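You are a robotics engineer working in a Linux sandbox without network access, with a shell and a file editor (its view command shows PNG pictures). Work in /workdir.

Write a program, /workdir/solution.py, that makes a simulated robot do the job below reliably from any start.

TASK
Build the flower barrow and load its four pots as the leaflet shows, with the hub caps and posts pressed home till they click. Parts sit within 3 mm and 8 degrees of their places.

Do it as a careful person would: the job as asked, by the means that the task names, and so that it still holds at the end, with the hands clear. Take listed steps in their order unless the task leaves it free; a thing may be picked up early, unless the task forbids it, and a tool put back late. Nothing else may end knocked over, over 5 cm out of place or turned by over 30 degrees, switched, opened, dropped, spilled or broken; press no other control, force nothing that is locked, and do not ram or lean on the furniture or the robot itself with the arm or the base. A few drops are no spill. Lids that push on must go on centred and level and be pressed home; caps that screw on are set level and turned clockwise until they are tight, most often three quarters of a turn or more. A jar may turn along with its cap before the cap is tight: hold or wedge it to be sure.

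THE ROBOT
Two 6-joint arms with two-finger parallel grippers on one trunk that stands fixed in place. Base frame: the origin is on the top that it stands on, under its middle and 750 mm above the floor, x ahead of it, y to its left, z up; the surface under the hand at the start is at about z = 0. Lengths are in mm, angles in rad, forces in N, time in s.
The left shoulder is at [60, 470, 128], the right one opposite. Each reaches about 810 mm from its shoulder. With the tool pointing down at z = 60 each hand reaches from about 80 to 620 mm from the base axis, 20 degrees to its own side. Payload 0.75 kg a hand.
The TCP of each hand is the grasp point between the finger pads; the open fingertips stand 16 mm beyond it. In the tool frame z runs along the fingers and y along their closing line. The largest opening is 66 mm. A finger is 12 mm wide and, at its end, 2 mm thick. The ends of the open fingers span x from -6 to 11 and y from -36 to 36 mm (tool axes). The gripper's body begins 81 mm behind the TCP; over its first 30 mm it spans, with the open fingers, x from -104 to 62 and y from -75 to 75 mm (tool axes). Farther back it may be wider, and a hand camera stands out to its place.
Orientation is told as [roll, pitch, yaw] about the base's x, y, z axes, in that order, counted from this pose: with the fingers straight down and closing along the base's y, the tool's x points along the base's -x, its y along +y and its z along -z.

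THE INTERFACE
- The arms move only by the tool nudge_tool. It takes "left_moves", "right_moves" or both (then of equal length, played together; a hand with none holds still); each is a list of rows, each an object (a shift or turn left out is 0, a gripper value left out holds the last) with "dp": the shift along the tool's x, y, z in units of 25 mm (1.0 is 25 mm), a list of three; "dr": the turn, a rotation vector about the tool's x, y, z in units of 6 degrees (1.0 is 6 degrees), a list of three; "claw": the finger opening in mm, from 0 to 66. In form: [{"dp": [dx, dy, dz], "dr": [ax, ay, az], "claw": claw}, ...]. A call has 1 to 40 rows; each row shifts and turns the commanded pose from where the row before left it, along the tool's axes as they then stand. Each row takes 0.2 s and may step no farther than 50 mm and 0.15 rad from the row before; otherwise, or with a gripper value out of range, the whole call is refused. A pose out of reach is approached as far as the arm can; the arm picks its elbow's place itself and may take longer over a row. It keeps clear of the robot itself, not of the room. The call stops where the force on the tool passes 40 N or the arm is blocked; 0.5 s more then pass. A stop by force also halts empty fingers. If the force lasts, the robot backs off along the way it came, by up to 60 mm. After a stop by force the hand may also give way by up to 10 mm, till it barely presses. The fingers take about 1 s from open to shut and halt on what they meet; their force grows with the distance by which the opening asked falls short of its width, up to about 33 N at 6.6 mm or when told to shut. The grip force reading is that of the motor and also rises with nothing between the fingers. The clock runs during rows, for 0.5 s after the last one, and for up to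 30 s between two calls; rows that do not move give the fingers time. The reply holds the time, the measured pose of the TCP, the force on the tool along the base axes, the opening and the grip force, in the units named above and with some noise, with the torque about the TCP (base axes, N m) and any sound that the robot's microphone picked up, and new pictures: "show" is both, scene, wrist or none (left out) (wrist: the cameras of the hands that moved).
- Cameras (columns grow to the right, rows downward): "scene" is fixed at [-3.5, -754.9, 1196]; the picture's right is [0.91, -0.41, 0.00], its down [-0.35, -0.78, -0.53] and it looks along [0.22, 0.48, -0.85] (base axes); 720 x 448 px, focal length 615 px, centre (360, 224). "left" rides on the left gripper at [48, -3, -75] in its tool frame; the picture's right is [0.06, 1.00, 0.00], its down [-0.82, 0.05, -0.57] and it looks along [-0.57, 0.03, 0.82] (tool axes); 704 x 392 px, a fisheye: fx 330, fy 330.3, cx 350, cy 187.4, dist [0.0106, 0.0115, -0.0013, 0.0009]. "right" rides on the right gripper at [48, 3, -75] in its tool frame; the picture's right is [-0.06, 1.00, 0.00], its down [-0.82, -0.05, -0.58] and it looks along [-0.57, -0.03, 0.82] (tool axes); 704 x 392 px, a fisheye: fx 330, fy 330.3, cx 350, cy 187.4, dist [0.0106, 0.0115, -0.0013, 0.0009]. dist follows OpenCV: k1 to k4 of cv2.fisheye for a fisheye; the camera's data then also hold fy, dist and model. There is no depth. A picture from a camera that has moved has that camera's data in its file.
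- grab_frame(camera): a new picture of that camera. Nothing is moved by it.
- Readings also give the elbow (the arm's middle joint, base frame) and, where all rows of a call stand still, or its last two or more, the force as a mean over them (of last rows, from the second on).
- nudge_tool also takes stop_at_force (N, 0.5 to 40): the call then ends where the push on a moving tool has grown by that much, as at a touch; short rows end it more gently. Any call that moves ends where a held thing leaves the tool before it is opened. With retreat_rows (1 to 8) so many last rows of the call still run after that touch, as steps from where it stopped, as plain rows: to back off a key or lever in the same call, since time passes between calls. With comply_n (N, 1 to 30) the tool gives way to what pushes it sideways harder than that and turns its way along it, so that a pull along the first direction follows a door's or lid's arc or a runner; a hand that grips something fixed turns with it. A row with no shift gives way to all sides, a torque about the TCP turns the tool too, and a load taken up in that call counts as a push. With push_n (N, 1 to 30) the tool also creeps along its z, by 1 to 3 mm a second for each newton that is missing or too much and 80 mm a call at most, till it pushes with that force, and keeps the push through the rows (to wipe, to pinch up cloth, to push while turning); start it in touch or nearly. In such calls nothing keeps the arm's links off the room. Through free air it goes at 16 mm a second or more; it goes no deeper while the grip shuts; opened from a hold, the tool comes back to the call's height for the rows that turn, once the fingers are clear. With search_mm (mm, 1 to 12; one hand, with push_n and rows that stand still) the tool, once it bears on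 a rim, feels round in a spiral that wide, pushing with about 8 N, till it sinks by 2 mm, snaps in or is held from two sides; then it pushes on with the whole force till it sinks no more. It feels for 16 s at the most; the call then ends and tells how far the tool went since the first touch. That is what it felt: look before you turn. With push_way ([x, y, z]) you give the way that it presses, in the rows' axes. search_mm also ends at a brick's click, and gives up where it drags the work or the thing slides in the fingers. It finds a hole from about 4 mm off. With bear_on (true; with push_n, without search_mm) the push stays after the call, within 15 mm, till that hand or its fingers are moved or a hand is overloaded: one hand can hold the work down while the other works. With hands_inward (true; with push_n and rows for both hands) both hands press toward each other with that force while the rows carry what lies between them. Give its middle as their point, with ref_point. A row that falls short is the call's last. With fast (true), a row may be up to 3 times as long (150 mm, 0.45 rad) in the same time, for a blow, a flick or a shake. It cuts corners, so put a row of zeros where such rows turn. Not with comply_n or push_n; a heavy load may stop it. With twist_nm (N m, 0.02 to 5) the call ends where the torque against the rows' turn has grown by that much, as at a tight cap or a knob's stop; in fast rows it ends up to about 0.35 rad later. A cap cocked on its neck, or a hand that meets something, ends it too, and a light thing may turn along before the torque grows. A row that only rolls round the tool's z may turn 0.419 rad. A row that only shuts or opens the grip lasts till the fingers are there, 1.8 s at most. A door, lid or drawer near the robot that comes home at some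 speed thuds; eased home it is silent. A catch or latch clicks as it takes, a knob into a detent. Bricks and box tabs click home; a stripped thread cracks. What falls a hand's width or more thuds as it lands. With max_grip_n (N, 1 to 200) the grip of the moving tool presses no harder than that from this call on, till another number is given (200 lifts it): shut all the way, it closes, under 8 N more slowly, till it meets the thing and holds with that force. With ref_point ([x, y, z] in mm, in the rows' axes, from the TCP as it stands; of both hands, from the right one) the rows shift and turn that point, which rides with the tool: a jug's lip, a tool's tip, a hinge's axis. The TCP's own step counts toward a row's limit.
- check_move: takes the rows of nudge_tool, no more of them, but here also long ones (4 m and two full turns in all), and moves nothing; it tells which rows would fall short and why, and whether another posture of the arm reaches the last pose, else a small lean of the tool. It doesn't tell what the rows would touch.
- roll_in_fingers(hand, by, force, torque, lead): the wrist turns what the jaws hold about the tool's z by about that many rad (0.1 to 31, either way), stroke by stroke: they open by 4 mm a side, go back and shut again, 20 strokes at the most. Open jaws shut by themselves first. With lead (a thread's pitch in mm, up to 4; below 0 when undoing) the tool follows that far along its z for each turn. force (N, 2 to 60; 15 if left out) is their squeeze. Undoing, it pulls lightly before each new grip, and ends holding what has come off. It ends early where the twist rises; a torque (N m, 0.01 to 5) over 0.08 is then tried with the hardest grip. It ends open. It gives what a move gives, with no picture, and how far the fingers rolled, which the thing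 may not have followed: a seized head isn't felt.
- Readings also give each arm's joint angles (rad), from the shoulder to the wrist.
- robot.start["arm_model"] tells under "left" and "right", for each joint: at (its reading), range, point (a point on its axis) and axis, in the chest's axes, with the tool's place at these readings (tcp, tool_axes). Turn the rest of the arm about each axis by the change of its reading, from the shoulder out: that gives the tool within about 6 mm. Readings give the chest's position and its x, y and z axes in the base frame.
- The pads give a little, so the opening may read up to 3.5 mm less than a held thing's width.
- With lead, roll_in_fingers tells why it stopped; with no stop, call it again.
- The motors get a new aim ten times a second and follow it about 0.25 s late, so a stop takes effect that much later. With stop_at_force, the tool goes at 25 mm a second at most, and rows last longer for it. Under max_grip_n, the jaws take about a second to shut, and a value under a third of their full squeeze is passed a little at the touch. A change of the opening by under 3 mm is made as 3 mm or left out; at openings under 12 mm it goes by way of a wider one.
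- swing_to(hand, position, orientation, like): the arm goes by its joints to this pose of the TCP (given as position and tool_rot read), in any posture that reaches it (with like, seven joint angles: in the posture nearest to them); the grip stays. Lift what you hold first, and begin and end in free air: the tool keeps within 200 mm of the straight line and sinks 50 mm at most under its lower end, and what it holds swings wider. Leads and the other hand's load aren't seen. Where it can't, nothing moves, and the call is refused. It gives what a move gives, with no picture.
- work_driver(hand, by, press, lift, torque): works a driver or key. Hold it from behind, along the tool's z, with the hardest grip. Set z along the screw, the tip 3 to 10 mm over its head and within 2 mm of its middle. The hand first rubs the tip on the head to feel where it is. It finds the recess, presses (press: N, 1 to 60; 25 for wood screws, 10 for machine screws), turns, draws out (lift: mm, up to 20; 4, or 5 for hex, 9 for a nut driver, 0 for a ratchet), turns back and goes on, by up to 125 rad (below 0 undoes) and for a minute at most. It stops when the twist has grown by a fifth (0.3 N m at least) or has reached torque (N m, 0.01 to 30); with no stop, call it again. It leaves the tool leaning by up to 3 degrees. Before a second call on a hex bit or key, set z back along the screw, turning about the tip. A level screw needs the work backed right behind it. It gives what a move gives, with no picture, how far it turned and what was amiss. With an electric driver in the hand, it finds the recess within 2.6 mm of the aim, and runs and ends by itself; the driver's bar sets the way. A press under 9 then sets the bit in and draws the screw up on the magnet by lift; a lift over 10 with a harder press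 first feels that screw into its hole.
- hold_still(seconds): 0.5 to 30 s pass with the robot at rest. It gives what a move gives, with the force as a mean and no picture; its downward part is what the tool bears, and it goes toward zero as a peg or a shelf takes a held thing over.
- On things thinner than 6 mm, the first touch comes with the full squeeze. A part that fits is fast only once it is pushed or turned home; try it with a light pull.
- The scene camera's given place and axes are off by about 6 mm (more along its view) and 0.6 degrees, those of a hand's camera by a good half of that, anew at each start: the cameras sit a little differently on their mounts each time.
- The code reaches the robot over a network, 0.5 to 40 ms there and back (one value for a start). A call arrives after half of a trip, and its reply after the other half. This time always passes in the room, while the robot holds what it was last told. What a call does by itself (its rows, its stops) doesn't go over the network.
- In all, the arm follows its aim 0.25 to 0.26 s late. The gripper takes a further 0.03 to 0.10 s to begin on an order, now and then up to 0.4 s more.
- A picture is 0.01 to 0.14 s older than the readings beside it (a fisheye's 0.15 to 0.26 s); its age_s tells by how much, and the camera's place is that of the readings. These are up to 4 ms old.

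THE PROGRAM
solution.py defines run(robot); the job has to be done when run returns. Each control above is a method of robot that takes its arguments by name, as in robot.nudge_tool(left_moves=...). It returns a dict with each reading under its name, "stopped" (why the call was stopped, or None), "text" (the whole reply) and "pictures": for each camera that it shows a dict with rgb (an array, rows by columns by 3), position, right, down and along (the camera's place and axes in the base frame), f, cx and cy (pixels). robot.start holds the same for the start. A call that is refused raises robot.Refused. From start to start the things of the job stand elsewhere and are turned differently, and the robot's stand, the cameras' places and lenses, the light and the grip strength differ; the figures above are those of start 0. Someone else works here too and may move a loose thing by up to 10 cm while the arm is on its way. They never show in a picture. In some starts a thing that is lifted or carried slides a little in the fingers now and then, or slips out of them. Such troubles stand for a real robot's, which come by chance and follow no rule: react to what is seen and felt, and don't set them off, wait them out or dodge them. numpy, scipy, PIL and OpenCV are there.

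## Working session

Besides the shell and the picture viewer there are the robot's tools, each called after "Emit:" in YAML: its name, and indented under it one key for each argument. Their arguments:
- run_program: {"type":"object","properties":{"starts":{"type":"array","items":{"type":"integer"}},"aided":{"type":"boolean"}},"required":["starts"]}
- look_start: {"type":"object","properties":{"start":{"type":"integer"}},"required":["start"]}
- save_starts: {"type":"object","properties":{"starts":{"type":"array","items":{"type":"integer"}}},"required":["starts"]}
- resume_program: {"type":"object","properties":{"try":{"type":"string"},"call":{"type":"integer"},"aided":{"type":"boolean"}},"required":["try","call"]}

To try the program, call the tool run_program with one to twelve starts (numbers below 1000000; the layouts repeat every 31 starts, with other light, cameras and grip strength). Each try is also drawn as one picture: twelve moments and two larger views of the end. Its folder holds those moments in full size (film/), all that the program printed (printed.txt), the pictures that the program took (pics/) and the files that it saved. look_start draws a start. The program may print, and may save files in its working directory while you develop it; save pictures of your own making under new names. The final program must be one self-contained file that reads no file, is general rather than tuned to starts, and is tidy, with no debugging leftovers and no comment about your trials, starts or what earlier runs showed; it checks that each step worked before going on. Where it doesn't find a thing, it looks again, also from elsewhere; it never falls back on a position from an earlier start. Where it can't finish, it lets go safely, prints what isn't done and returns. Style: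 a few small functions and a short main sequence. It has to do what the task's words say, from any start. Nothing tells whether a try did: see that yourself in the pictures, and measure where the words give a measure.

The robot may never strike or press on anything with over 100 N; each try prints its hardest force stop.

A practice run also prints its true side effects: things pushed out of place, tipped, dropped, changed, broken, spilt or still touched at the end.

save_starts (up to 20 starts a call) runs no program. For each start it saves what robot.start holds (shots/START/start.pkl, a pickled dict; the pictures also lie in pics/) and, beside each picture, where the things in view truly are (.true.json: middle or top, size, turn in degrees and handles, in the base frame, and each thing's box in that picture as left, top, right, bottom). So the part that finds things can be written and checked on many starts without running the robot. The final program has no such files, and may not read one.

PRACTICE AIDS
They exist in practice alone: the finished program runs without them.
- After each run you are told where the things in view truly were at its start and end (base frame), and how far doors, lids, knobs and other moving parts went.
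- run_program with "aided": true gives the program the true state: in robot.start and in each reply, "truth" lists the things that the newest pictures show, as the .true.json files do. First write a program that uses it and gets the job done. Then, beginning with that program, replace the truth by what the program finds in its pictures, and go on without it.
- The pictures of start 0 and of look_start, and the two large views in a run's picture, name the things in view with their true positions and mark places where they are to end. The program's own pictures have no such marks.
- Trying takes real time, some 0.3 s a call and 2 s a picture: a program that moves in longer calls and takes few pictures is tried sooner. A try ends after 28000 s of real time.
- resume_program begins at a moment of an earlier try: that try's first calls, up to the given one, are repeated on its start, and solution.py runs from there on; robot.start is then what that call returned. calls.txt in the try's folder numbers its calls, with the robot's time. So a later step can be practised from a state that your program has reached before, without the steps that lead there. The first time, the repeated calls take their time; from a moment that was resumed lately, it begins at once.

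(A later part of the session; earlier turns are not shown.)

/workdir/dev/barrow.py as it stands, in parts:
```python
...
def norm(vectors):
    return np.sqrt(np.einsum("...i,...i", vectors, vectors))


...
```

Emit:
run_program:
  starts: [200,201,202,203,204,205,206,207,208,209,210,211]
  aided: false

```text
start 200: the program ran to its end; ended at 1507 s after 744 calls; force stops 0; side effects: none; picture: runs/028_start200/film.png
truly, at the start (base frame, mm): barrow body middle [295.0, -1.0, 27.0], turned -90.0 degrees; pink wheel middle [413.0, 319.0, 37.0], turned -109.0 degrees; picket rail middle [256.0, 332.0, 28.0], turned -109.0 degrees; pink wheel middle [385.0, 238.0, 37.0], turned -109.0 degrees; picket rail middle [298.0, 317.0, 28.0], turned -109.0 degrees; white flower pot middle [383.0, -104.0, 25.0], turned -121.0 degrees; blue flower pot middle [51.0, -299.0, 25.0], turned -51.0 degrees; yellow flower pot middle [165.0, -66.0, 25.0], turned -149.0 degrees; purple flower pot middle [242.0, -372.0, 25.0], turned -18.0 degrees; striped awning middle [398.0, -277.0, 12.0], turned -97.0 degrees; shop sign middle [333.0, 250.0, 28.0], turned -109.0 degrees; hub cap middle [252.0, -178.0, 8.0], turned -108.0 degrees; awning post middle [368.0, 350.0, 74.0], turned -109.0 degrees; hub cap middle [194.0, -186.0, 8.0], turned -14.0 degrees; awning post middle [350.0, 299.0, 74.0], turned -109.0 degrees; flower barrow leaflet middle [555.0, -52.0, 133.0], turned -91.0 degrees
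truly, at the end (base frame, mm): barrow body middle [234.0, 12.0, 27.0], turned -16.0 degrees; pink wheel middle [146.0, -22.0, 29.0], turned 164.0 degrees; picket rail middle [205.0, -13.0, 62.0], turned -16.0 degrees; pink wheel middle [176.0, 87.0, 29.0], turned -16.0 degrees; picket rail middle [222.0, 49.0, 62.0], turned 165.0 degrees; blue flower pot middle [190.0, 24.0, 70.0], turned 33.0 degrees; yellow flower pot middle [237.0, 11.0, 70.0], turned 157.0 degrees; purple flower pot middle [286.0, -1.0, 70.0], turned -21.0 degrees; striped awning middle [214.0, 18.0, 160.0], turned 164.0 degrees; shop sign middle [214.0, 18.0, 179.0], turned -16.0 degrees; hub cap middle [180.0, 99.0, 30.0], turned -16.0 degrees; awning post middle [318.0, -11.0, 108.0], turned -165.0 degrees; hub cap middle [143.0, -34.0, 30.0], turned 164.0 degrees; little flower pot middle [275.0, 555.0, 19.0], turned -90.0 degrees; drilled block middle [325.0, 308.0, 10.0], turned -110.0 degrees; round stepping stone middle [195.0, 570.0, 9.0], turned -90.0 degrees

start 201: the program ran to its end; ended at 1292 s after 611 calls; force stops 0; side effects: none; picture: runs/028_start201/film.png
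truly, at the start (base frame, mm): barrow body middle [357.0, -79.0, 27.0], turned -174.0 degrees; pink wheel middle [304.0, 171.0, 37.0], turned -107.0 degrees; picket rail middle [146.0, 178.0, 28.0], turned -107.0 degrees; pink wheel middle [279.0, 89.0, 37.0], turned -107.0 degrees; picket rail middle [189.0, 165.0, 28.0], turned -107.0 degrees; white flower pot middle [276.0, -286.0, 25.0], turned 145.0 degrees; blue flower pot middle [111.0, -60.0, 25.0], turned -80.0 degrees; yellow flower pot middle [246.0, -187.0, 25.0], turned 78.0 degrees; purple flower pot middle [376.0, -442.0, 25.0], turned 176.0 degrees; striped awning middle [545.0, -273.0, 12.0], turned 174.0 degrees; shop sign middle [227.0, 99.0, 28.0], turned -107.0 degrees; hub cap middle [177.0, -117.0, 8.0], turned 66.0 degrees; awning post middle [258.0, 201.0, 74.0], turned -107.0 degrees; hub cap middle [313.0, -162.0, 8.0], turned 84.0 degrees; awning post middle [242.0, 148.0, 74.0], turned -107.0 degrees; drilled block middle [218.0, 156.0, 10.0], turned -107.0 degrees
truly, at the end (base frame, mm): barrow body middle [219.0, -28.0, 27.0], turned 151.0 degrees; pink wheel middle [312.0, -16.0, 29.0], turned -29.0 degrees; picket rail middle [252.0, -11.0, 62.0], turned 151.0 degrees; pink wheel middle [258.0, -114.0, 29.0], turned 151.0 degrees; picket rail middle [221.0, -66.0, 62.0], turned 151.0 degrees; white flower pot middle [302.0, -75.0, 70.0], turned 148.0 degrees; blue flower pot middle [258.0, -51.0, 70.0], turned 44.0 degrees; yellow flower pot middle [215.0, -27.0, 70.0], turned 79.0 degrees; purple flower pot middle [172.0, -1.0, 70.0], turned 96.0 degrees; striped awning middle [237.0, -38.0, 160.0], turned -29.0 degrees; shop sign middle [237.0, -38.0, 179.0], turned -29.0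 degrees; hub cap middle [251.0, -125.0, 30.0], turned -29.0 degrees; awning post middle [143.0, 14.0, 108.0], turned -134.0 degrees; hub cap middle [318.0, -5.0, 30.0], turned 151.0 degrees; awning post middle [331.0, -91.0, 108.0], turned -10.0 degrees; little flower pot middle [325.0, 555.0, 19.0], turned -90.0 degrees

start 202: the program ran to its end; ended at 1153 s after 552 calls; force stops 0; side effects: none; picture: runs/028_start202/film.png
truly, at the start (base frame, mm): barrow body middle [291.0, 66.0, 27.0], turned -157.0 degrees; pink wheel middle [381.0, 384.0, 37.0], turned -84.0 degrees; picket rail middle [233.0, 327.0, 28.0], turned -84.0 degrees; pink wheel middle [390.0, 298.0, 37.0], turned -84.0 degrees; picket rail middle [278.0, 332.0, 28.0], turned -84.0 degrees; white flower pot middle [-11.0, -164.0, 25.0], turned 54.0 degrees; blue flower pot middle [373.0, -192.0, 25.0], turned -66.0 degrees; yellow flower pot middle [143.0, -248.0, 25.0], turned 67.0 degrees; purple flower pot middle [258.0, -139.0, 25.0], turned -6.0 degrees; striped awning middle [516.0, -310.0, 12.0], turned 159.0 degrees; shop sign middle [338.0, 286.0, 28.0], turned -84.0 degrees; hub cap middle [169.0, -190.0, 8.0], turned -179.0 degrees; awning post middle [327.0, 392.0, 74.0], turned -84.0 degrees; hub cap middle [182.0, -120.0, 8.0], turned 59.0 degrees; awning post middle [333.0, 338.0, 74.0], turned -84.0 degrees; flower barrow leaflet middle [557.0, -2.0, 133.0], turned -88.0 degrees
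truly, at the end (base frame, mm): barrow body middle [249.0, -22.0, 27.0], turned -35.0 degrees; pink wheel middle [154.0, -25.0, 29.0], turned -35.0 degrees; picket rail middle [213.0, -36.0, 62.0], turned 145.0 degrees; pink wheel middle [218.0, 68.0, 29.0], turned 145.0 degrees; picket rail middle [249.0, 17.0, 62.0], turned 145.0 degrees; white flower pot middle [170.0, 32.0, 70.0], turned 53.0 degrees; blue flower pot middle [210.0, 4.0, 70.0], turned -63.0 degrees; yellow flower pot middle [252.0, -24.0, 70.0], turned 73.0 degrees; purple flower pot middle [293.0, -52.0, 70.0], turned -10.0 degrees; striped awning middle [232.0, -10.0, 160.0], turned 145.0 degrees; shop sign middle [231.0, -10.0, 179.0], turned -35.0 degrees; hub cap middle [147.0, -35.0, 30.0], turned 145.0 degrees; awning post middle [321.0, -71.0, 108.0], turned -92.0 degrees; hub cap middle [225.0, 78.0, 30.0], turned 145.0 degrees; awning post middle [143.0, 51.0, 108.0], turned -80.0 degrees; drilled block middle [307.0, 335.0, 10.0], turned -84.0 degrees

start 203: the program ran to its end; ended at 1837 s after 847 calls; force stops 0; side effects: none; picture: runs/028_start203/film.png
truly, at the start (base frame, mm): barrow body middle [331.0, -43.0, 27.0], turned 80.0 degrees; pink wheel middle [338.0, 410.0, 37.0], turned -54.0 degrees; picket rail middle [239.0, 287.0, 28.0], turned -54.0 degrees; pink wheel middle [389.0, 341.0, 37.0], turned -54.0 degrees; picket rail middle [275.0, 314.0, 28.0], turned -54.0 degrees; white flower pot middle [63.0, -84.0, 25.0], turned 11.0 degrees; blue flower pot middle [410.0, -263.0, 25.0], turned -110.0 degrees; yellow flower pot middle [281.0, -235.0, 25.0], turned 53.0 degrees; purple flower pot middle [177.0, -41.0, 25.0], turned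 119.0 degrees; striped awning middle [424.0, -400.0, 12.0], turned -2.0 degrees; shop sign middle [350.0, 304.0, 28.0], turned -54.0 degrees; hub cap middle [424.0, -147.0, 8.0], turned 60.0 degrees; awning post middle [287.0, 390.0, 74.0], turned -54.0 degrees; hub cap middle [103.0, -199.0, 8.0], turned 12.0 degrees; awning post middle [319.0, 346.0, 74.0], turned -54.0 degrees; flower barrow leaflet middle [560.0, 95.0, 133.0], turned -92.0 degrees
truly, at the end (base frame, mm): barrow body middle [242.0, -13.0, 27.0], turned -35.0 degrees; pink wheel middle [148.0, -17.0, 29.0], turned 145.0 degrees; picket rail middle [207.0, -27.0, 62.0], turned 145.0 degrees; pink wheel middle [212.0, 76.0, 29.0], turned 146.0 degrees; picket rail middle [243.0, 25.0, 62.0], turned -34.0 degrees; white flower pot middle [163.0, 41.0, 70.0], turned 24.0 degrees; blue flower pot middle [204.0, 12.0, 70.0], turned -117.0 degrees; yellow flower pot middle [245.0, -16.0, 70.0], turned 53.0 degrees; purple flower pot middle [286.0, -43.0, 70.0], turned 87.0 degrees; striped awning middle [225.0, -1.0, 160.0], turned -35.0 degrees; shop sign middle [224.0, -1.0, 179.0], turned 145.0 degrees; hub cap middle [219.0, 87.0, 30.0], turned -35.0 degrees; awning post middle [314.0, -63.0, 108.0], turned 160.0 degrees; hub cap middle [140.0, -27.0, 30.0], turned -34.0 degrees; awning post middle [136.0, 60.0, 108.0], turned -49.0 degrees; drilled block middle [300.0, 332.0, 10.0], turned -53.0 degrees

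start 204: the program ran to its end; ended at 1323 s after 623 calls; force stops 0; side effects: none; picture: runs/028_start204/film.png
truly, at the start (base frame, mm): barrow body middle [405.0, -33.0, 27.0], turned 91.0 degrees; pink wheel middle [321.0, 266.0, 37.0], turned -110.0 degrees; picket rail middle [163.0, 280.0, 28.0], turned -110.0 degrees; pink wheel middle [291.0, 185.0, 37.0], turned -110.0 degrees; picket rail middle [205.0, 265.0, 28.0], turned -110.0 degrees; white flower pot middle [537.0, -325.0, 25.0], turned -161.0 degrees; blue flower pot middle [143.0, 16.0, 25.0], turned -121.0 degrees; yellow flower pot middle [212.0, -441.0, 25.0], turned 151.0 degrees; purple flower pot middle [257.0, -185.0, 25.0], turned 71.0 degrees; striped awning middle [436.0, -339.0, 12.0], turned -88.0 degrees; shop sign middle [239.0, 197.0, 28.0], turned -110.0 degrees; hub cap middle [149.0, -225.0, 8.0], turned -139.0 degrees; awning post middle [276.0, 298.0, 74.0], turned -110.0 degrees; hub cap middle [196.0, -160.0, 8.0], turned 92.0 degrees; awning post middle [257.0, 246.0, 74.0], turned -110.0 degrees; drilled block middle [234.0, 255.0, 10.0], turned -110.0 degrees
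truly, at the end (base frame, mm): barrow body middle [212.0, 11.0, 27.0], turned 167.0 degrees; pink wheel middle [299.0, 48.0, 29.0], turned 167.0 degrees; picket rail middle [239.0, 38.0, 62.0], turned 167.0 degrees; pink wheel middle [273.0, -61.0, 29.0], turned 167.0 degrees; picket rail middle [225.0, -24.0, 62.0], turned 167.0 degrees; white flower pot middle [305.0, -12.0, 70.0], turned 99.0 degrees; blue flower pot middle [257.0, 0.0, 70.0], turned 103.0 degrees; yellow flower pot middle [208.0, 11.0, 70.0], turned 142.0 degrees; purple flower pot middle [160.0, 23.0, 70.0], turned 78.0 degrees; striped awning middle [232.0, 6.0, 160.0], turned -13.0 degrees; shop sign middle [233.0, 6.0, 179.0], turned -14.0 degrees; hub cap middle [270.0, -74.0, 30.0], turned 167.0 degrees; awning post middle [127.0, 31.0, 108.0], turned -73.0 degrees; hub cap middle [302.0, 61.0, 30.0], turned 167.0 degrees; awning post middle [337.0, -19.0, 108.0], turned -88.0 degrees; little flower pot middle [325.0, 505.0, 19.0], turned -90.0 degrees

start 205: the program ran to its end; ended at 1658 s after 785 calls; force stops 0; side effects: none; picture: runs/028_start205/film.png
truly, at the start (base frame, mm): barrow body middle [293.0, 2.0, 27.0], turned 169.0 degrees; pink wheel middle [355.0, 248.0, 37.0], turned -94.0 degrees; picket rail middle [200.0, 219.0, 28.0], turned -94.0 degrees; pink wheel middle [349.0, 162.0, 37.0], turned -94.0 degrees; picket rail middle [244.0, 216.0, 28.0], turned -94.0 degrees; white flower pot middle [90.0, -291.0, 25.0], turned -38.0 degrees; blue flower pot middle [331.0, -314.0, 25.0], turned 117.0 degrees; yellow flower pot middle [473.0, -201.0, 25.0], turned -177.0 degrees; purple flower pot middle [198.0, -365.0, 25.0], turned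 -113.0 degrees; striped awning middle [198.0, -110.0, 12.0], turned 179.0 degrees; shop sign middle [295.0, 160.0, 28.0], turned -94.0 degrees; hub cap middle [389.0, -280.0, 8.0], turned -71.0 degrees; awning post middle [304.0, 266.0, 74.0], turned -94.0 degrees; hub cap middle [307.0, -507.0, 8.0], turned 117.0 degrees; awning post middle [299.0, 212.0, 74.0], turned -94.0 degrees; drilled block middle [274.0, 214.0, 10.0], turned -94.0 degrees
truly, at the end (base frame, mm): barrow body middle [323.0, -20.0, 27.0], turned 166.0 degrees; pink wheel middle [411.0, 16.0, 29.0], turned -14.0 degrees; picket rail middle [351.0, 6.0, 62.0], turned 166.0 degrees; pink wheel middle [383.0, -93.0, 29.0], turned 166.0 degrees; picket rail middle [336.0, -56.0, 62.0], turned 166.0 degrees; blue flower pot middle [368.0, -30.0, 70.0], turned 147.0 degrees; yellow flower pot middle [319.0, -18.0, 70.0], turned 177.0 degrees; purple flower pot middle [271.0, -7.0, 70.0], turned 153.0 degrees; striped awning middle [344.0, -24.0, 160.0], turned 166.0 degrees; shop sign middle [344.0, -25.0, 179.0], turned -14.0 degrees; hub cap middle [414.0, 28.0, 30.0], turned -14.0 degrees; awning post middle [239.0, 2.0, 108.0], turned -134.0 degrees; hub cap middle [380.0, -105.0, 30.0], turned 166.0 degrees; little flower pot middle [325.0, 505.0, 19.0], turned -90.0 degrees; round stepping stone middle [245.0, 520.0, 9.0], turned -90.0 degrees; three-sided stepping stone middle [248.0, 593.0, 9.0], turned -50.0 degrees

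start 206: the program ran to its end; ended at 1325 s after 645 calls; force stops 0; side effects: none; picture: runs/028_start206/film.png
truly, at the start (base frame, mm): barrow body middle [260.0, 88.0, 27.0], turned 159.0 degrees; pink wheel middle [296.0, 384.0, 37.0], turned -64.0 degrees; picket rail middle [175.0, 281.0, 28.0], turned -64.0 degrees; pink wheel middle [333.0, 307.0, 37.0], turned -64.0 degrees; picket rail middle [216.0, 301.0, 28.0], turned -64.0 degrees; white flower pot middle [174.0, -81.0, 25.0], turned 176.0 degrees; blue flower pot middle [-8.0, -349.0, 25.0], turned -19.0 degrees; yellow flower pot middle [224.0, -311.0, 25.0], turned 157.0 degrees; purple flower pot middle [317.0, -125.0, 25.0], turned 2.0 degrees; striped awning middle [395.0, -168.0, 12.0], turned -90.0 degrees; shop sign middle [288.0, 278.0, 28.0], turned -64.0 degrees; hub cap middle [484.0, -199.0, 8.0], turned 57.0 degrees; awning post middle [241.0, 374.0, 74.0], turned -64.0 degrees; hub cap middle [236.0, -448.0, 8.0], turned 176.0 degrees; awning post middle [265.0, 325.0, 74.0], turned -64.0 degrees; drilled block middle [243.0, 314.0, 10.0], turned -64.0 degrees
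truly, at the end (base frame, mm): barrow body middle [216.0, 34.0, 27.0], turned 178.0 degrees; pink wheel middle [293.0, 88.0, 29.0], turned -2.0 degrees; picket rail middle [237.0, 65.0, 62.0], turned 178.0 degrees; pink wheel middle [290.0, -25.0, 29.0], turned -2.0 degrees; picket rail middle [236.0, 1.0, 62.0], turned 178.0 degrees; white flower pot middle [311.0, 30.0, 70.0], turned 32.0 degrees; blue flower pot middle [262.0, 31.0, 70.0], turned 36.0 degrees; yellow flower pot middle [212.0, 33.0, 70.0], turned 151.0 degrees; purple flower pot middle [162.0, 34.0, 70.0], turned 7.0 degrees; striped awning middle [237.0, 33.0, 160.0], turned 178.0 degrees; shop sign middle [237.0, 33.0, 179.0], turned 178.0 degrees; hub cap middle [294.0, 100.0, 30.0], turned 178.0 degrees; awning post middle [129.0, 36.0, 108.0], turned -17.0 degrees; hub cap middle [290.0, -38.0, 30.0], turned -2.0 degrees; awning post middle [345.0, 30.0, 108.0], turned -137.0 degrees; drilled block middle [244.0, 314.0, 10.0], turned -64.0 degrees

start 207: the program ran to its end; ended at 1377 s after 688 calls; force stops 0; side effects: none; picture: runs/028_start207/film.png
truly, at the start (base frame, mm): barrow body middle [248.0, 4.0, 27.0], turned 32.0 degrees; pink wheel middle [329.0, 305.0, 37.0], turned -94.0 degrees; picket rail middle [174.0, 275.0, 28.0], turned -94.0 degrees; pink wheel middle [324.0, 219.0, 37.0], turned -94.0 degrees; picket rail middle [219.0, 272.0, 28.0], turned -94.0 degrees; white flower pot middle [423.0, -168.0, 25.0], turned 144.0 degrees; blue flower pot middle [238.0, -230.0, 25.0], turned -122.0 degrees; yellow flower pot middle [316.0, -337.0, 25.0], turned -23.0 degrees; purple flower pot middle [318.0, -194.0, 25.0], turned -96.0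 degrees; striped awning middle [503.0, -363.0, 12.0], turned 176.0 degrees; shop sign middle [270.0, 216.0, 28.0], turned -94.0 degrees; hub cap middle [189.0, -384.0, 8.0], turned 111.0 degrees; awning post middle [277.0, 323.0, 74.0], turned -94.0 degrees; hub cap middle [40.0, -152.0, 8.0], turned 170.0 degrees; awning post middle [274.0, 268.0, 74.0], turned -94.0 degrees; drilled block middle [249.0, 270.0, 10.0], turned -94.0 degrees
truly, at the end (base frame, mm): barrow body middle [229.0, -19.0, 27.0], turned -17.0 degrees; pink wheel middle [139.0, -50.0, 29.0], turned -17.0 degrees; picket rail middle [199.0, -43.0, 62.0], turned 163.0 degrees; pink wheel middle [172.0, 57.0, 29.0], turned -17.0 degrees; picket rail middle [218.0, 18.0, 62.0], turned -17.0 degrees; white flower pot middle [136.0, 9.0, 70.0], turned 135.0 degrees; blue flower pot middle [184.0, -6.0, 70.0], turned -127.0 degrees; yellow flower pot middle [232.0, -21.0, 70.0], turned -20.0 degrees; purple flower pot middle [279.0, -36.0, 70.0], turned -101.0 degrees; striped awning middle [208.0, -12.0, 160.0], turned -17.0 degrees; shop sign middle [208.0, -12.0, 179.0], turned 162.0 degrees; hub cap middle [136.0, -63.0, 30.0], turned 163.0 degrees; awning post middle [312.0, -45.0, 108.0], turned -152.0 degrees; hub cap middle [176.0, 69.0, 30.0], turned -17.0 degrees; awning post middle [105.0, 19.0, 108.0], turned -153.0 degrees; little flower pot middle [325.0, 505.0, 19.0], turned -90.0 degrees

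start 208: the program ran to its end; ended at 1785 s after 850 calls; force stops 0; side effects: none; picture: runs/028_start208/film.png
truly, at the start (base frame, mm): barrow body middle [338.0, 73.0, 27.0], turned -5.0 degrees; pink wheel middle [296.0, 357.0, 37.0], turned -56.0 degrees; picket rail middle [191.0, 238.0, 28.0], turned -56.0 degrees; pink wheel middle [344.0, 285.0, 37.0], turned -56.0 degrees; picket rail middle [228.0, 263.0, 28.0], turned -56.0 degrees; white flower pot middle [412.0, -43.0, 25.0], turned -3.0 degrees; blue flower pot middle [289.0, -23.0, 25.0], turned -152.0 degrees; yellow flower pot middle [399.0, -135.0, 25.0], turned 114.0 degrees; purple flower pot middle [169.0, -44.0, 25.0], turned 70.0 degrees; striped awning middle [391.0, -375.0, 12.0], turned -116.0 degrees; shop sign middle [303.0, 250.0, 28.0], turned -56.0 degrees; hub cap middle [281.0, -419.0, 8.0], turned 22.0 degrees; awning post middle [244.0, 340.0, 74.0], turned -56.0 degrees; hub cap middle [216.0, -105.0, 8.0], turned 178.0 degrees; awning post middle [274.0, 294.0, 74.0], turned -56.0 degrees; drilled block middle [253.0, 280.0, 10.0], turned -56.0 degrees
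truly, at the end (base frame, mm): barrow body middle [254.0, -20.0, 27.0], turned -36.0 degrees; pink wheel middle [159.0, -21.0, 29.0], turned 144.0 degrees; picket rail middle [218.0, -33.0, 62.0], turned 144.0 degrees; pink wheel middle [225.0, 70.0, 29.0], turned -36.0 degrees; picket rail middle [255.0, 18.0, 62.0], turned 144.0 degrees; white flower pot middle [175.0, 35.0, 70.0], turned -55.0 degrees; blue flower pot middle [215.0, 6.0, 70.0], turned -144.0 degrees; yellow flower pot middle [256.0, -22.0, 70.0], turned 109.0 degrees; purple flower pot middle [298.0, -52.0, 70.0], turned 132.0 degrees; striped awning middle [237.0, -8.0, 160.0], turned -36.0 degrees; shop sign middle [237.0, -8.0, 179.0], turned 144.0 degrees; hub cap middle [152.0, -32.0, 30.0], turned -36.0 degrees; awning post middle [324.0, -71.0, 108.0], turned 159.0 degrees; hub cap middle [232.0, 80.0, 30.0], turned -36.0 degrees; awning post middle [149.0, 55.0, 108.0], turned -51.0 degrees; drilled block middle [252.0, 279.0, 10.0], turned -56.0 degrees

start 209: the program ran to its end; ended at 1259 s after 620 calls; force stops 0; side effects: none; picture: runs/028_start209/film.png
truly, at the start (base frame, mm): barrow body middle [174.0, 124.0, 27.0], turned 177.0 degrees; pink wheel middle [315.0, 355.0, 37.0], turned -76.0 degrees; picket rail middle [176.0, 279.0, 28.0], turned -76.0 degrees; pink wheel middle [335.0, 271.0, 37.0], turned -76.0 degrees; picket rail middle [220.0, 290.0, 28.0], turned -76.0 degrees; white flower pot middle [263.0, -326.0, 25.0], turned -82.0 degrees; blue flower pot middle [218.0, -19.0, 25.0], turned -15.0 degrees; yellow flower pot middle [202.0, -93.0, 25.0], turned -96.0 degrees; purple flower pot middle [356.0, 16.0, 25.0], turned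 -149.0 degrees; striped awning middle [418.0, -394.0, 12.0], turned -114.0 degrees; shop sign middle [285.0, 253.0, 28.0], turned -76.0 degrees; hub cap middle [160.0, -246.0, 8.0], turned 44.0 degrees; awning post middle [260.0, 357.0, 74.0], turned -76.0 degrees; hub cap middle [97.0, -325.0, 8.0], turned -16.0 degrees; awning post middle [273.0, 303.0, 74.0], turned -76.0 degrees; drilled block middle [249.0, 297.0, 10.0], turned -76.0 degrees
truly, at the end (base frame, mm): barrow body middle [245.0, -10.0, 27.0], turned -32.0 degrees; pink wheel middle [150.0, -18.0, 29.0], turned -32.0 degrees; picket rail middle [210.0, -26.0, 62.0], turned 148.0 degrees; pink wheel middle [211.0, 78.0, 29.0], turned 148.0 degrees; picket rail middle [245.0, 28.0, 62.0], turned 148.0 degrees; white flower pot middle [165.0, 42.0, 70.0], turned -83.0 degrees; blue flower pot middle [206.0, 14.0, 70.0], turned -99.0 degrees; yellow flower pot middle [248.0, -13.0, 70.0], turned 167.0 degrees; purple flower pot middle [290.0, -39.0, 70.0], turned -126.0 degrees; striped awning middle [228.0, 1.0, 160.0], turned 148.0 degrees; shop sign middle [228.0, 1.0, 179.0], turned -32.0 degrees; hub cap middle [218.0, 89.0, 30.0], turned 148.0 degrees; awning post middle [318.0, -57.0, 108.0], turned -29.0 degrees; hub cap middle [144.0, -28.0, 30.0], turned -32.0 degrees; awning post middle [136.0, 59.0, 108.0], turned -78.0 degrees; drilled block middle [248.0, 297.0, 10.0], turned -76.0 degrees

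start 210: the program ran to its end; ended at 1280 s after 622 calls; force stops 0; side effects: none; picture: runs/028_start210/film.png
truly, at the start (base frame, mm): barrow body middle [124.0, -59.0, 27.0], turned 95.0 degrees; pink wheel middle [303.0, 219.0, 37.0], turned -121.0 degrees; picket rail middle [151.0, 262.0, 28.0], turned -121.0 degrees; pink wheel middle [260.0, 145.0, 37.0], turned -121.0 degrees; picket rail middle [190.0, 239.0, 28.0], turned -121.0 degrees; white flower pot middle [16.0, -133.0, 25.0], turned 110.0 degrees; blue flower pot middle [333.0, -83.0, 25.0], turned 167.0 degrees; yellow flower pot middle [179.0, -294.0, 25.0], turned -94.0 degrees; purple flower pot middle [183.0, -380.0, 25.0], turned 61.0 degrees; striped awning middle [348.0, -286.0, 12.0], turned -92.0 degrees; shop sign middle [211.0, 166.0, 28.0], turned -121.0 degrees; hub cap middle [441.0, -362.0, 8.0], turned 43.0 degrees; awning post middle [265.0, 259.0, 74.0], turned -121.0 degrees; hub cap middle [221.0, -176.0, 8.0], turned 77.0 degrees; awning post middle [237.0, 211.0, 74.0], turned -121.0 degrees; flower barrow leaflet middle [535.0, -14.0, 133.0], turned -96.0 degrees
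truly, at the end (base frame, mm): barrow body middle [238.0, -7.0, 27.0], turned 18.0 degrees; pink wheel middle [183.0, -84.0, 29.0], turned -163.0 degrees; picket rail middle [228.0, -44.0, 62.0], turned -162.0 degrees; pink wheel middle [149.0, 23.0, 29.0], turned 18.0 degrees; picket rail middle [209.0, 17.0, 62.0], turned 18.0 degrees; white flower pot middle [146.0, -37.0, 70.0], turned 78.0 degrees; blue flower pot middle [195.0, -22.0, 70.0], turned 169.0 degrees; yellow flower pot middle [241.0, -7.0, 70.0], turned -99.0 degrees; purple flower pot middle [290.0, 10.0, 70.0], turned -131.0 degrees; striped awning middle [218.0, -14.0, 160.0], turned 18.0 degrees; shop sign middle [218.0, -14.0, 179.0], turned -162.0 degrees; hub cap middle [187.0, -96.0, 30.0], turned -162.0 degrees; awning post middle [321.0, 19.0, 108.0], turned -118.0 degrees; hub cap middle [145.0, 35.0, 30.0], turned -162.0 degrees; awning post middle [115.0, -46.0, 108.0], turned -132.0 degrees; little flower pot middle [275.0, 505.0, 19.0], turned -90.0 degrees

start 211: the program ran to its end; ended at 1367 s after 658 calls; force stops 0; side effects: none; picture: runs/028_start211/film.png
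truly, at the start (base frame, mm): barrow body middle [263.0, 62.0, 27.0], turned 1.0 degrees; pink wheel middle [382.0, 253.0, 37.0], turned -101.0 degrees; picket rail middle [224.0, 244.0, 28.0], turned -101.0 degrees; pink wheel middle [365.0, 168.0, 37.0], turned -101.0 degrees; picket rail middle [269.0, 235.0, 28.0], turned -101.0 degrees; white flower pot middle [454.0, -344.0, 25.0], turned 23.0 degrees; blue flower pot middle [291.0, -147.0, 25.0], turned -168.0 degrees; yellow flower pot middle [254.0, -388.0, 25.0], turned 174.0 degrees; purple flower pot middle [109.0, -283.0, 25.0], turned -144.0 degrees; striped awning middle [551.0, -319.0, 12.0], turned 83.0 degrees; shop sign middle [312.0, 173.0, 28.0], turned -101.0 degrees; hub cap middle [390.0, -137.0, 8.0], turned 127.0 degrees; awning post middle [333.0, 278.0, 74.0], turned -101.0 degrees; hub cap middle [347.0, -300.0, 8.0], turned 85.0 degrees; awning post middle [322.0, 224.0, 74.0], turned -101.0 degrees; drilled block middle [298.0, 229.0, 10.0], turned -101.0 degrees
truly, at the end (base frame, mm): barrow body middle [228.0, -10.0, 27.0], turned -20.0 degrees; pink wheel middle [137.0, -37.0, 29.0], turned -20.0 degrees; picket rail middle [197.0, -33.0, 62.0], turned 160.0 degrees; pink wheel middle [175.0, 69.0, 29.0], turned -20.0 degrees; picket rail middle [219.0, 27.0, 62.0], turned -20.0 degrees; white flower pot middle [137.0, 22.0, 70.0], turned 24.0 degrees; blue flower pot middle [184.0, 5.0, 70.0], turned -177.0 degrees; yellow flower pot middle [231.0, -12.0, 70.0], turned -178.0 degrees; purple flower pot middle [278.0, -29.0, 70.0], turned 125.0 degrees; striped awning middle [208.0, -2.0, 160.0], turned 160.0 degrees; shop sign middle [208.0, -2.0, 179.0], turned -20.0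 degrees; hub cap middle [180.0, 81.0, 30.0], turned -20.0 degrees; awning post middle [310.0, -39.0, 108.0], turned -169.0 degrees; hub cap middle [133.0, -49.0, 30.0], turned -20.0 degrees; awning post middle [106.0, 34.0, 108.0], turned -170.0 degrees; little flower pot middle [325.0, 505.0, 19.0], turned -90.0 degrees
```

```bash
cd /workdir; ls runs/028_start200 runs/028_start200/film; for s in 200 201 202 203 204 205 206 207 208 209 210 211; do echo -n "$s: "; head -c 300 runs/028_start$s/printed.txt; echo; done; head -5 runs/028_start200/calls.txt | cut -c1-250; grep -c . runs/028_start200/calls.txt; grep -i -E "heard|stopp" runs/028_start200/calls.txt | head | cut -c1-250; ls runs/028_start200/pics | head -5;  ls runs/028_start200/pics | wc -l
```

```text
runs/028_start200:
calls.txt
film
film.png
pics
printed.txt
solution.py

runs/028_start200/film:
00_0s.png
01_50s.png
02_104s.png
03_181s.png
04_261s.png
05_363s.png
06_503s.png
07_697s.png
08_906s.png
09_1116s.png
10_1303s.png
11_1507s.png
200: 
201: 
202: 
203: 
204: 
205: 
206: 
207: 
208: 
209: 
210: 
211: 
1 0.8 s swing_to
2 3.7 s nudge_tool
3 4.6 s nudge_tool
4 5.4 s swing_to
5 8.7 s nudge_tool
744
000_left.json
000_left.png
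000_right.json
000_right.png
000_scene.json
334
```

View /workdir/runs/028_start200/film.png

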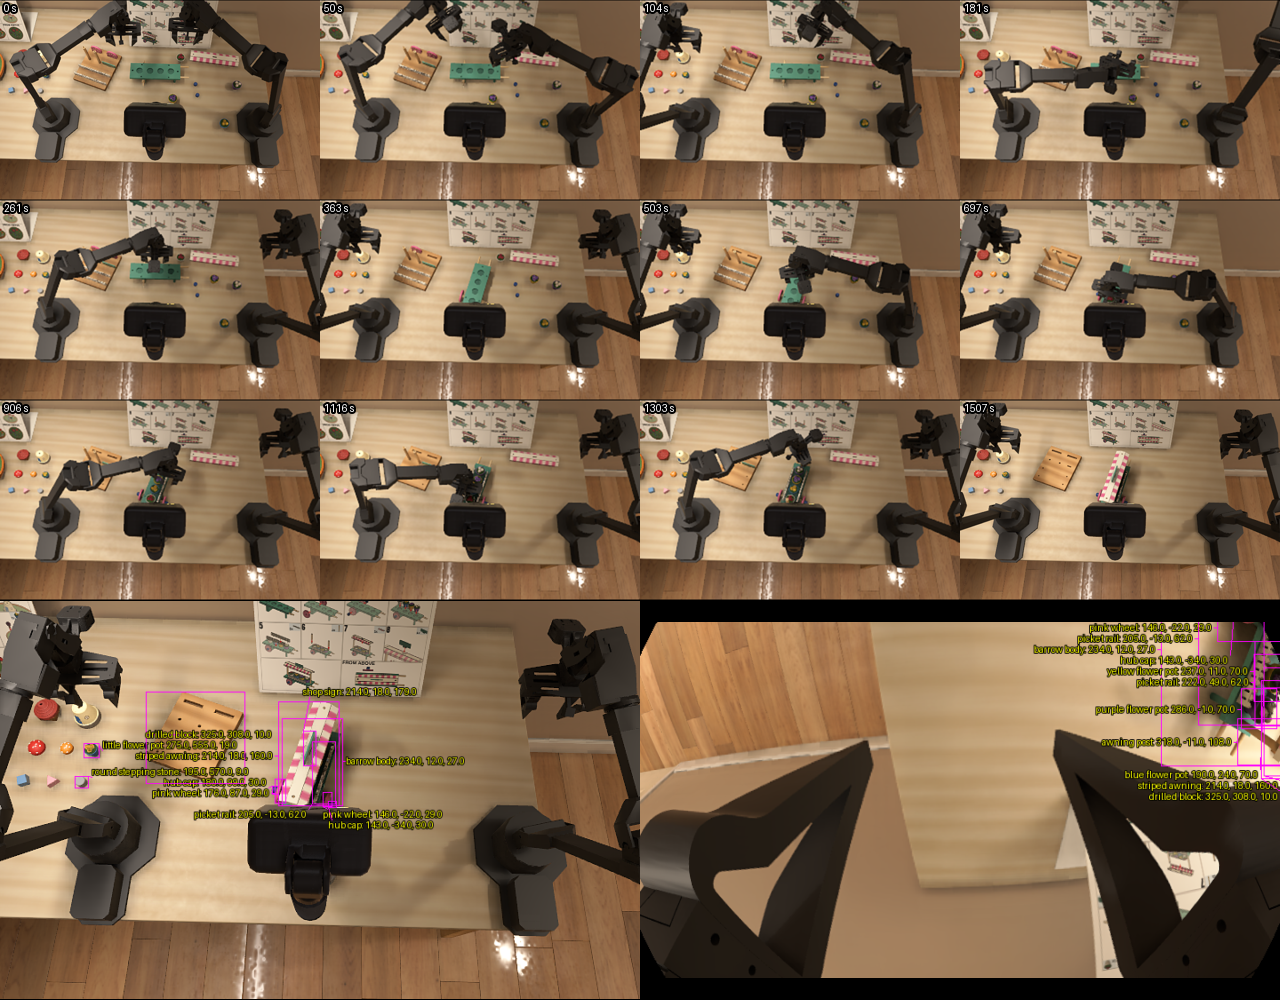

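View /workdir/runs/028_start205/film.png

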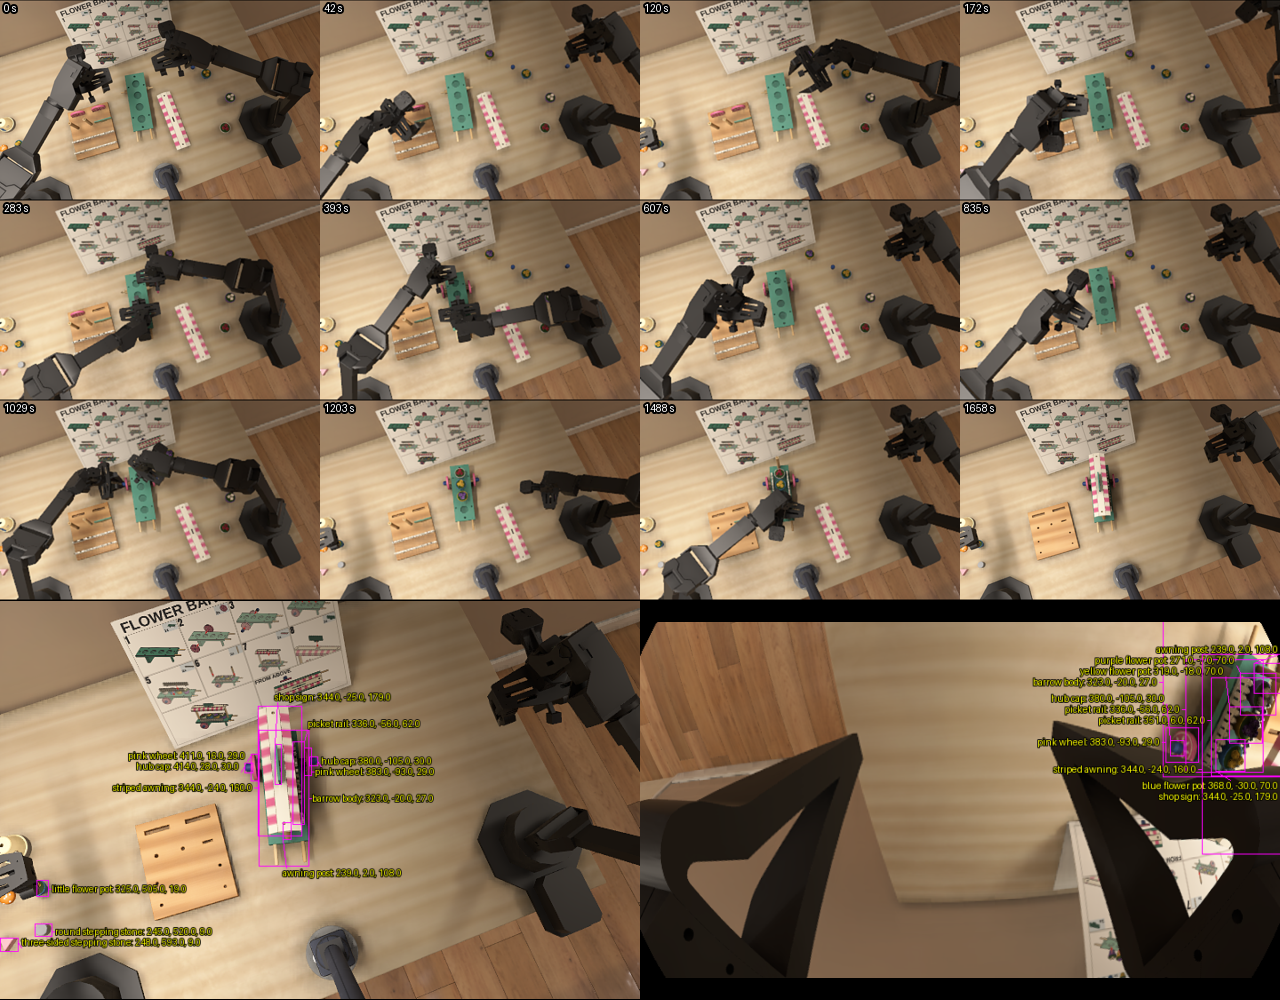

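```bash
cd /workdir; cat > chk.py <<'E'
"""end offsets in the body frame; line: start body(x y yaw) then parts 'k x y z [yaw]' split by ;"""
import sys,numpy as np
SEATS={'w':[(-55,56.3,29.5),(-55,-56.3,29.5)],'c':[(-55,68.5,30),(-55,-68.5,30)],'r':[(0,32,62),(0,-32,62)],'p':[(108,0,108),(-108,0,108)],'a':[(0,0,160)],'s':[(0,0,179)],
 'W':[(-75,0,70)],'B':[(-25,0,70)],'Y':[(25,0,70)],'P':[(75,0,70)]}
for line in sys.stdin:
    if not line.strip(): continue
    head,*parts=line.split(';'); s,x,y,a=head.split(); a=np.radians(float(a))
    rows=[(p.split()[0],np.array(p.split()[1:],float)) for p in parts]
    def offs(a):
        R=np.array([[np.cos(a),np.sin(a),0],[-np.sin(a),np.cos(a),0],[0,0,1]]); o=np.array([float(x),float(y),0])-21*R[0]
        return [(k,min(((R@(v[:3]-o))-np.array(t) for t in SEATS[k]),key=np.linalg.norm)) for k,v in rows]
    o=min((offs(a+d) for d in np.radians(np.arange(-.5,.51,.1))),key=lambda o:sum(v@v for k,v in o))
    k,v=max(o,key=lambda kv:np.linalg.norm(kv[1])); print(s,len(rows),'parts; worst',k,v.round(1),'%.1f'%np.linalg.norm(v),'| yaw',max(abs((v[3]-np.degrees(a)+90)%180-90) for k,v in rows if len(v)>3).round(0))
E
python chk.py <<'E'
200 234 12 -16;w 146 -22 29 164;r 205 -13 62 -16;w 176 87 29 -16;r 222 49 62 165;B 190 24 70;Y 237 11 70;P 286 -1 70;a 214 18 160 164;s 214 18 179 -16;c 180 99 30;p 318 -11 108;c 143 -34 30
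201 219 -28 151;w 312 -16 29 -29;r 252 -11 62 151;w 258 -114 29;r 221 -66 62;W 302 -75 70;B 258 -51 70;Y 215 -27 70;P 172 -1 70;a 237 -38 160;s 237 -38 179;c 251 -125 30;p 143 14 108;c 318 -5 30;p 331 -91 108
202 249 -22 -35;w 154 -25 29 -35;r 213 -36 62;w 218 68 29;r 249 17 62;W 170 32 70;B 210 4 70;Y 252 -24 70;P 293 -52 70;a 232 -10 160;s 231 -10 179;c 147 -35 30;p 321 -71 108;c 225 78 30;p 143 51 108
203 242 -13 -35;w 148 -17 29 145;r 207 -27 62;w 212 76 29 146;r 243 25 62 -34;W 163 41 70;B 204 12 70;Y 245 -16 70;P 286 -43 70;a 225 -1 160;s 224 -1 179;c 219 87 30;p 314 -63 108;c 140 -27 30;p 136 60 108
204 212 11 167;w 299 48 29 167;r 239 38 62;w 273 -61 29;r 225 -24 62;W 305 -12 70;B 257 0 70;Y 208 11 70;P 160 23 70;a 232 6 160;s 233 6 179 -14;c 270 -74 30;p 127 31 108;c 302 61 30;p 337 -19 108
205 323 -20 166;w 411 16 29 -14;r 351 6 62;w 383 -93 29;r 336 -56 62;B 368 -30 70;Y 319 -18 70;P 271 -7 70;a 344 -24 160;s 344 -25 179;c 414 28 30;p 239 2 108;c 380 -105 30
206 216 34 178;w 293 88 29 -2;r 237 65 62;w 290 -25 29;r 236 1 62;W 311 30 70;B 262 31 70;Y 212 33 70;P 162 34 70;a 237 33 160;s 237 33 179;c 294 100 30;p 129 36 108;c 290 -38 30;p 345 30 108
207 229 -19 -17;w 139 -50 29 -17;r 199 -43 62;w 172 57 29;r 218 18 62;W 136 9 70;B 184 -6 70;Y 232 -21 70;P 279 -36 70;a 208 -12 160;s 208 -12 179 162;c 136 -63 30;p 312 -45 108;c 176 69 30;p 105 19 108
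208 254 -20 -36;w 159 -21 29 144;r 218 -33 62;w 225 70 29;r 255 18 62;W 175 35 70;B 215 6 70;Y 256 -22 70;P 298 -52 70;a 237 -8 160;s 237 -8 179;c 152 -32 30;p 324 -71 108;c 232 80 30;p 149 55 108
209 245 -10 -32;w 150 -18 29 -32;r 210 -26 62;w 211 78 29;r 245 28 62;W 165 42 70;B 206 14 70;Y 248 -13 70;P 290 -39 70;a 228 1 160;s 228 1 179;c 218 89 30;p 318 -57 108;c 144 -28 30;p 136 59 108
210 238 -7 18;w 183 -84 29 -163;r 228 -44 62;w 149 23 29;r 209 17 62;W 146 -37 70;B 195 -22 70;Y 241 -7 70;P 290 10 70;a 218 -14 160;s 218 -14 179;c 187 -96 30;p 321 19 108;c 145 35 30;p 115 -46 108
211 228 -10 -20;w 137 -37 29 -20;r 197 -33 62;w 175 69 29;r 219 27 62;W 137 22 70;B 184 5 70;Y 231 -12 70;P 278 -29 70;a 208 -2 160;s 208 -2 179;c 180 81 30;p 310 -39 108;c 133 -49 30;p 106 34 108
E
python - <<'E'
import glob,cv2,numpy as np
rows=[]
for s in (200,205):
    fs=sorted(glob.glob(f'/workdir/runs/028_start{s}/pics/*.png'),key=lambda f:int(f.split('/')[-1].split('_')[0]))[-16:]
    print([f.split('/')[-1] for f in fs])
    rows+= [cv2.resize(cv2.imread(f),(352,196)) for f in fs]
cv2.imwrite('/workdir/v/a.png',np.vstack([np.hstack(rows[i:i+4]) for i in range(0,32,4)]))
E
```

```text
200 12 parts; worst P [-0.4  1.4  0. ] 1.4 | yaw 1.0
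201 14 parts; worst B [0.7 1.  0. ] 1.2 | yaw 0.0
202 14 parts; worst r [-1.1  0.1  0. ] 1.1 | yaw 0.0
203 14 parts; worst B [ 0.5 -0.9  0. ] 1.1 | yaw 1.0
204 14 parts; worst r [ 1.  -0.5  0. ] 1.1 | yaw 1.0
205 12 parts; worst a [-0.3 -1.2  0. ] 1.3 | yaw 0.0
206 14 parts; worst P [-0.   1.7  0. ] 1.7 | yaw 0.0
207 14 parts; worst P [-1.2 -1.5  0. ] 2.0 | yaw 1.0
208 14 parts; worst B [-0.8 -1.5  0. ] 1.7 | yaw 0.0
209 14 parts; worst w [ 0.1 -1.4 -0.5] 1.4 | yaw 0.0
210 14 parts; worst Y [-1.1 -0.9  0. ] 1.5 | yaw 1.0
211 14 parts; worst P [-0.5 -0.9  0. ] 1.1 | yaw 0.0
['719_left.png', '726_right.png', '727_left.png', '735_right.png', '736_left.png', '742_right.png', '743_left.png', '751_right.png', '752_left.png', '757_left.png', '760_left.png', '771_left.png', '773_right.png', '778_left.png', '787_left.png', '792_left.png']
['767_left.png', '773_left.png', '778_right.png', '786_right.png', '787_left.png', '791_right.png', '792_left.png', '798_right.png', '799_left.png', '805_left.png', '808_left.png', '817_left.png', '819_right.png', '824_left.png', '830_left.png', '835_left.png']
```

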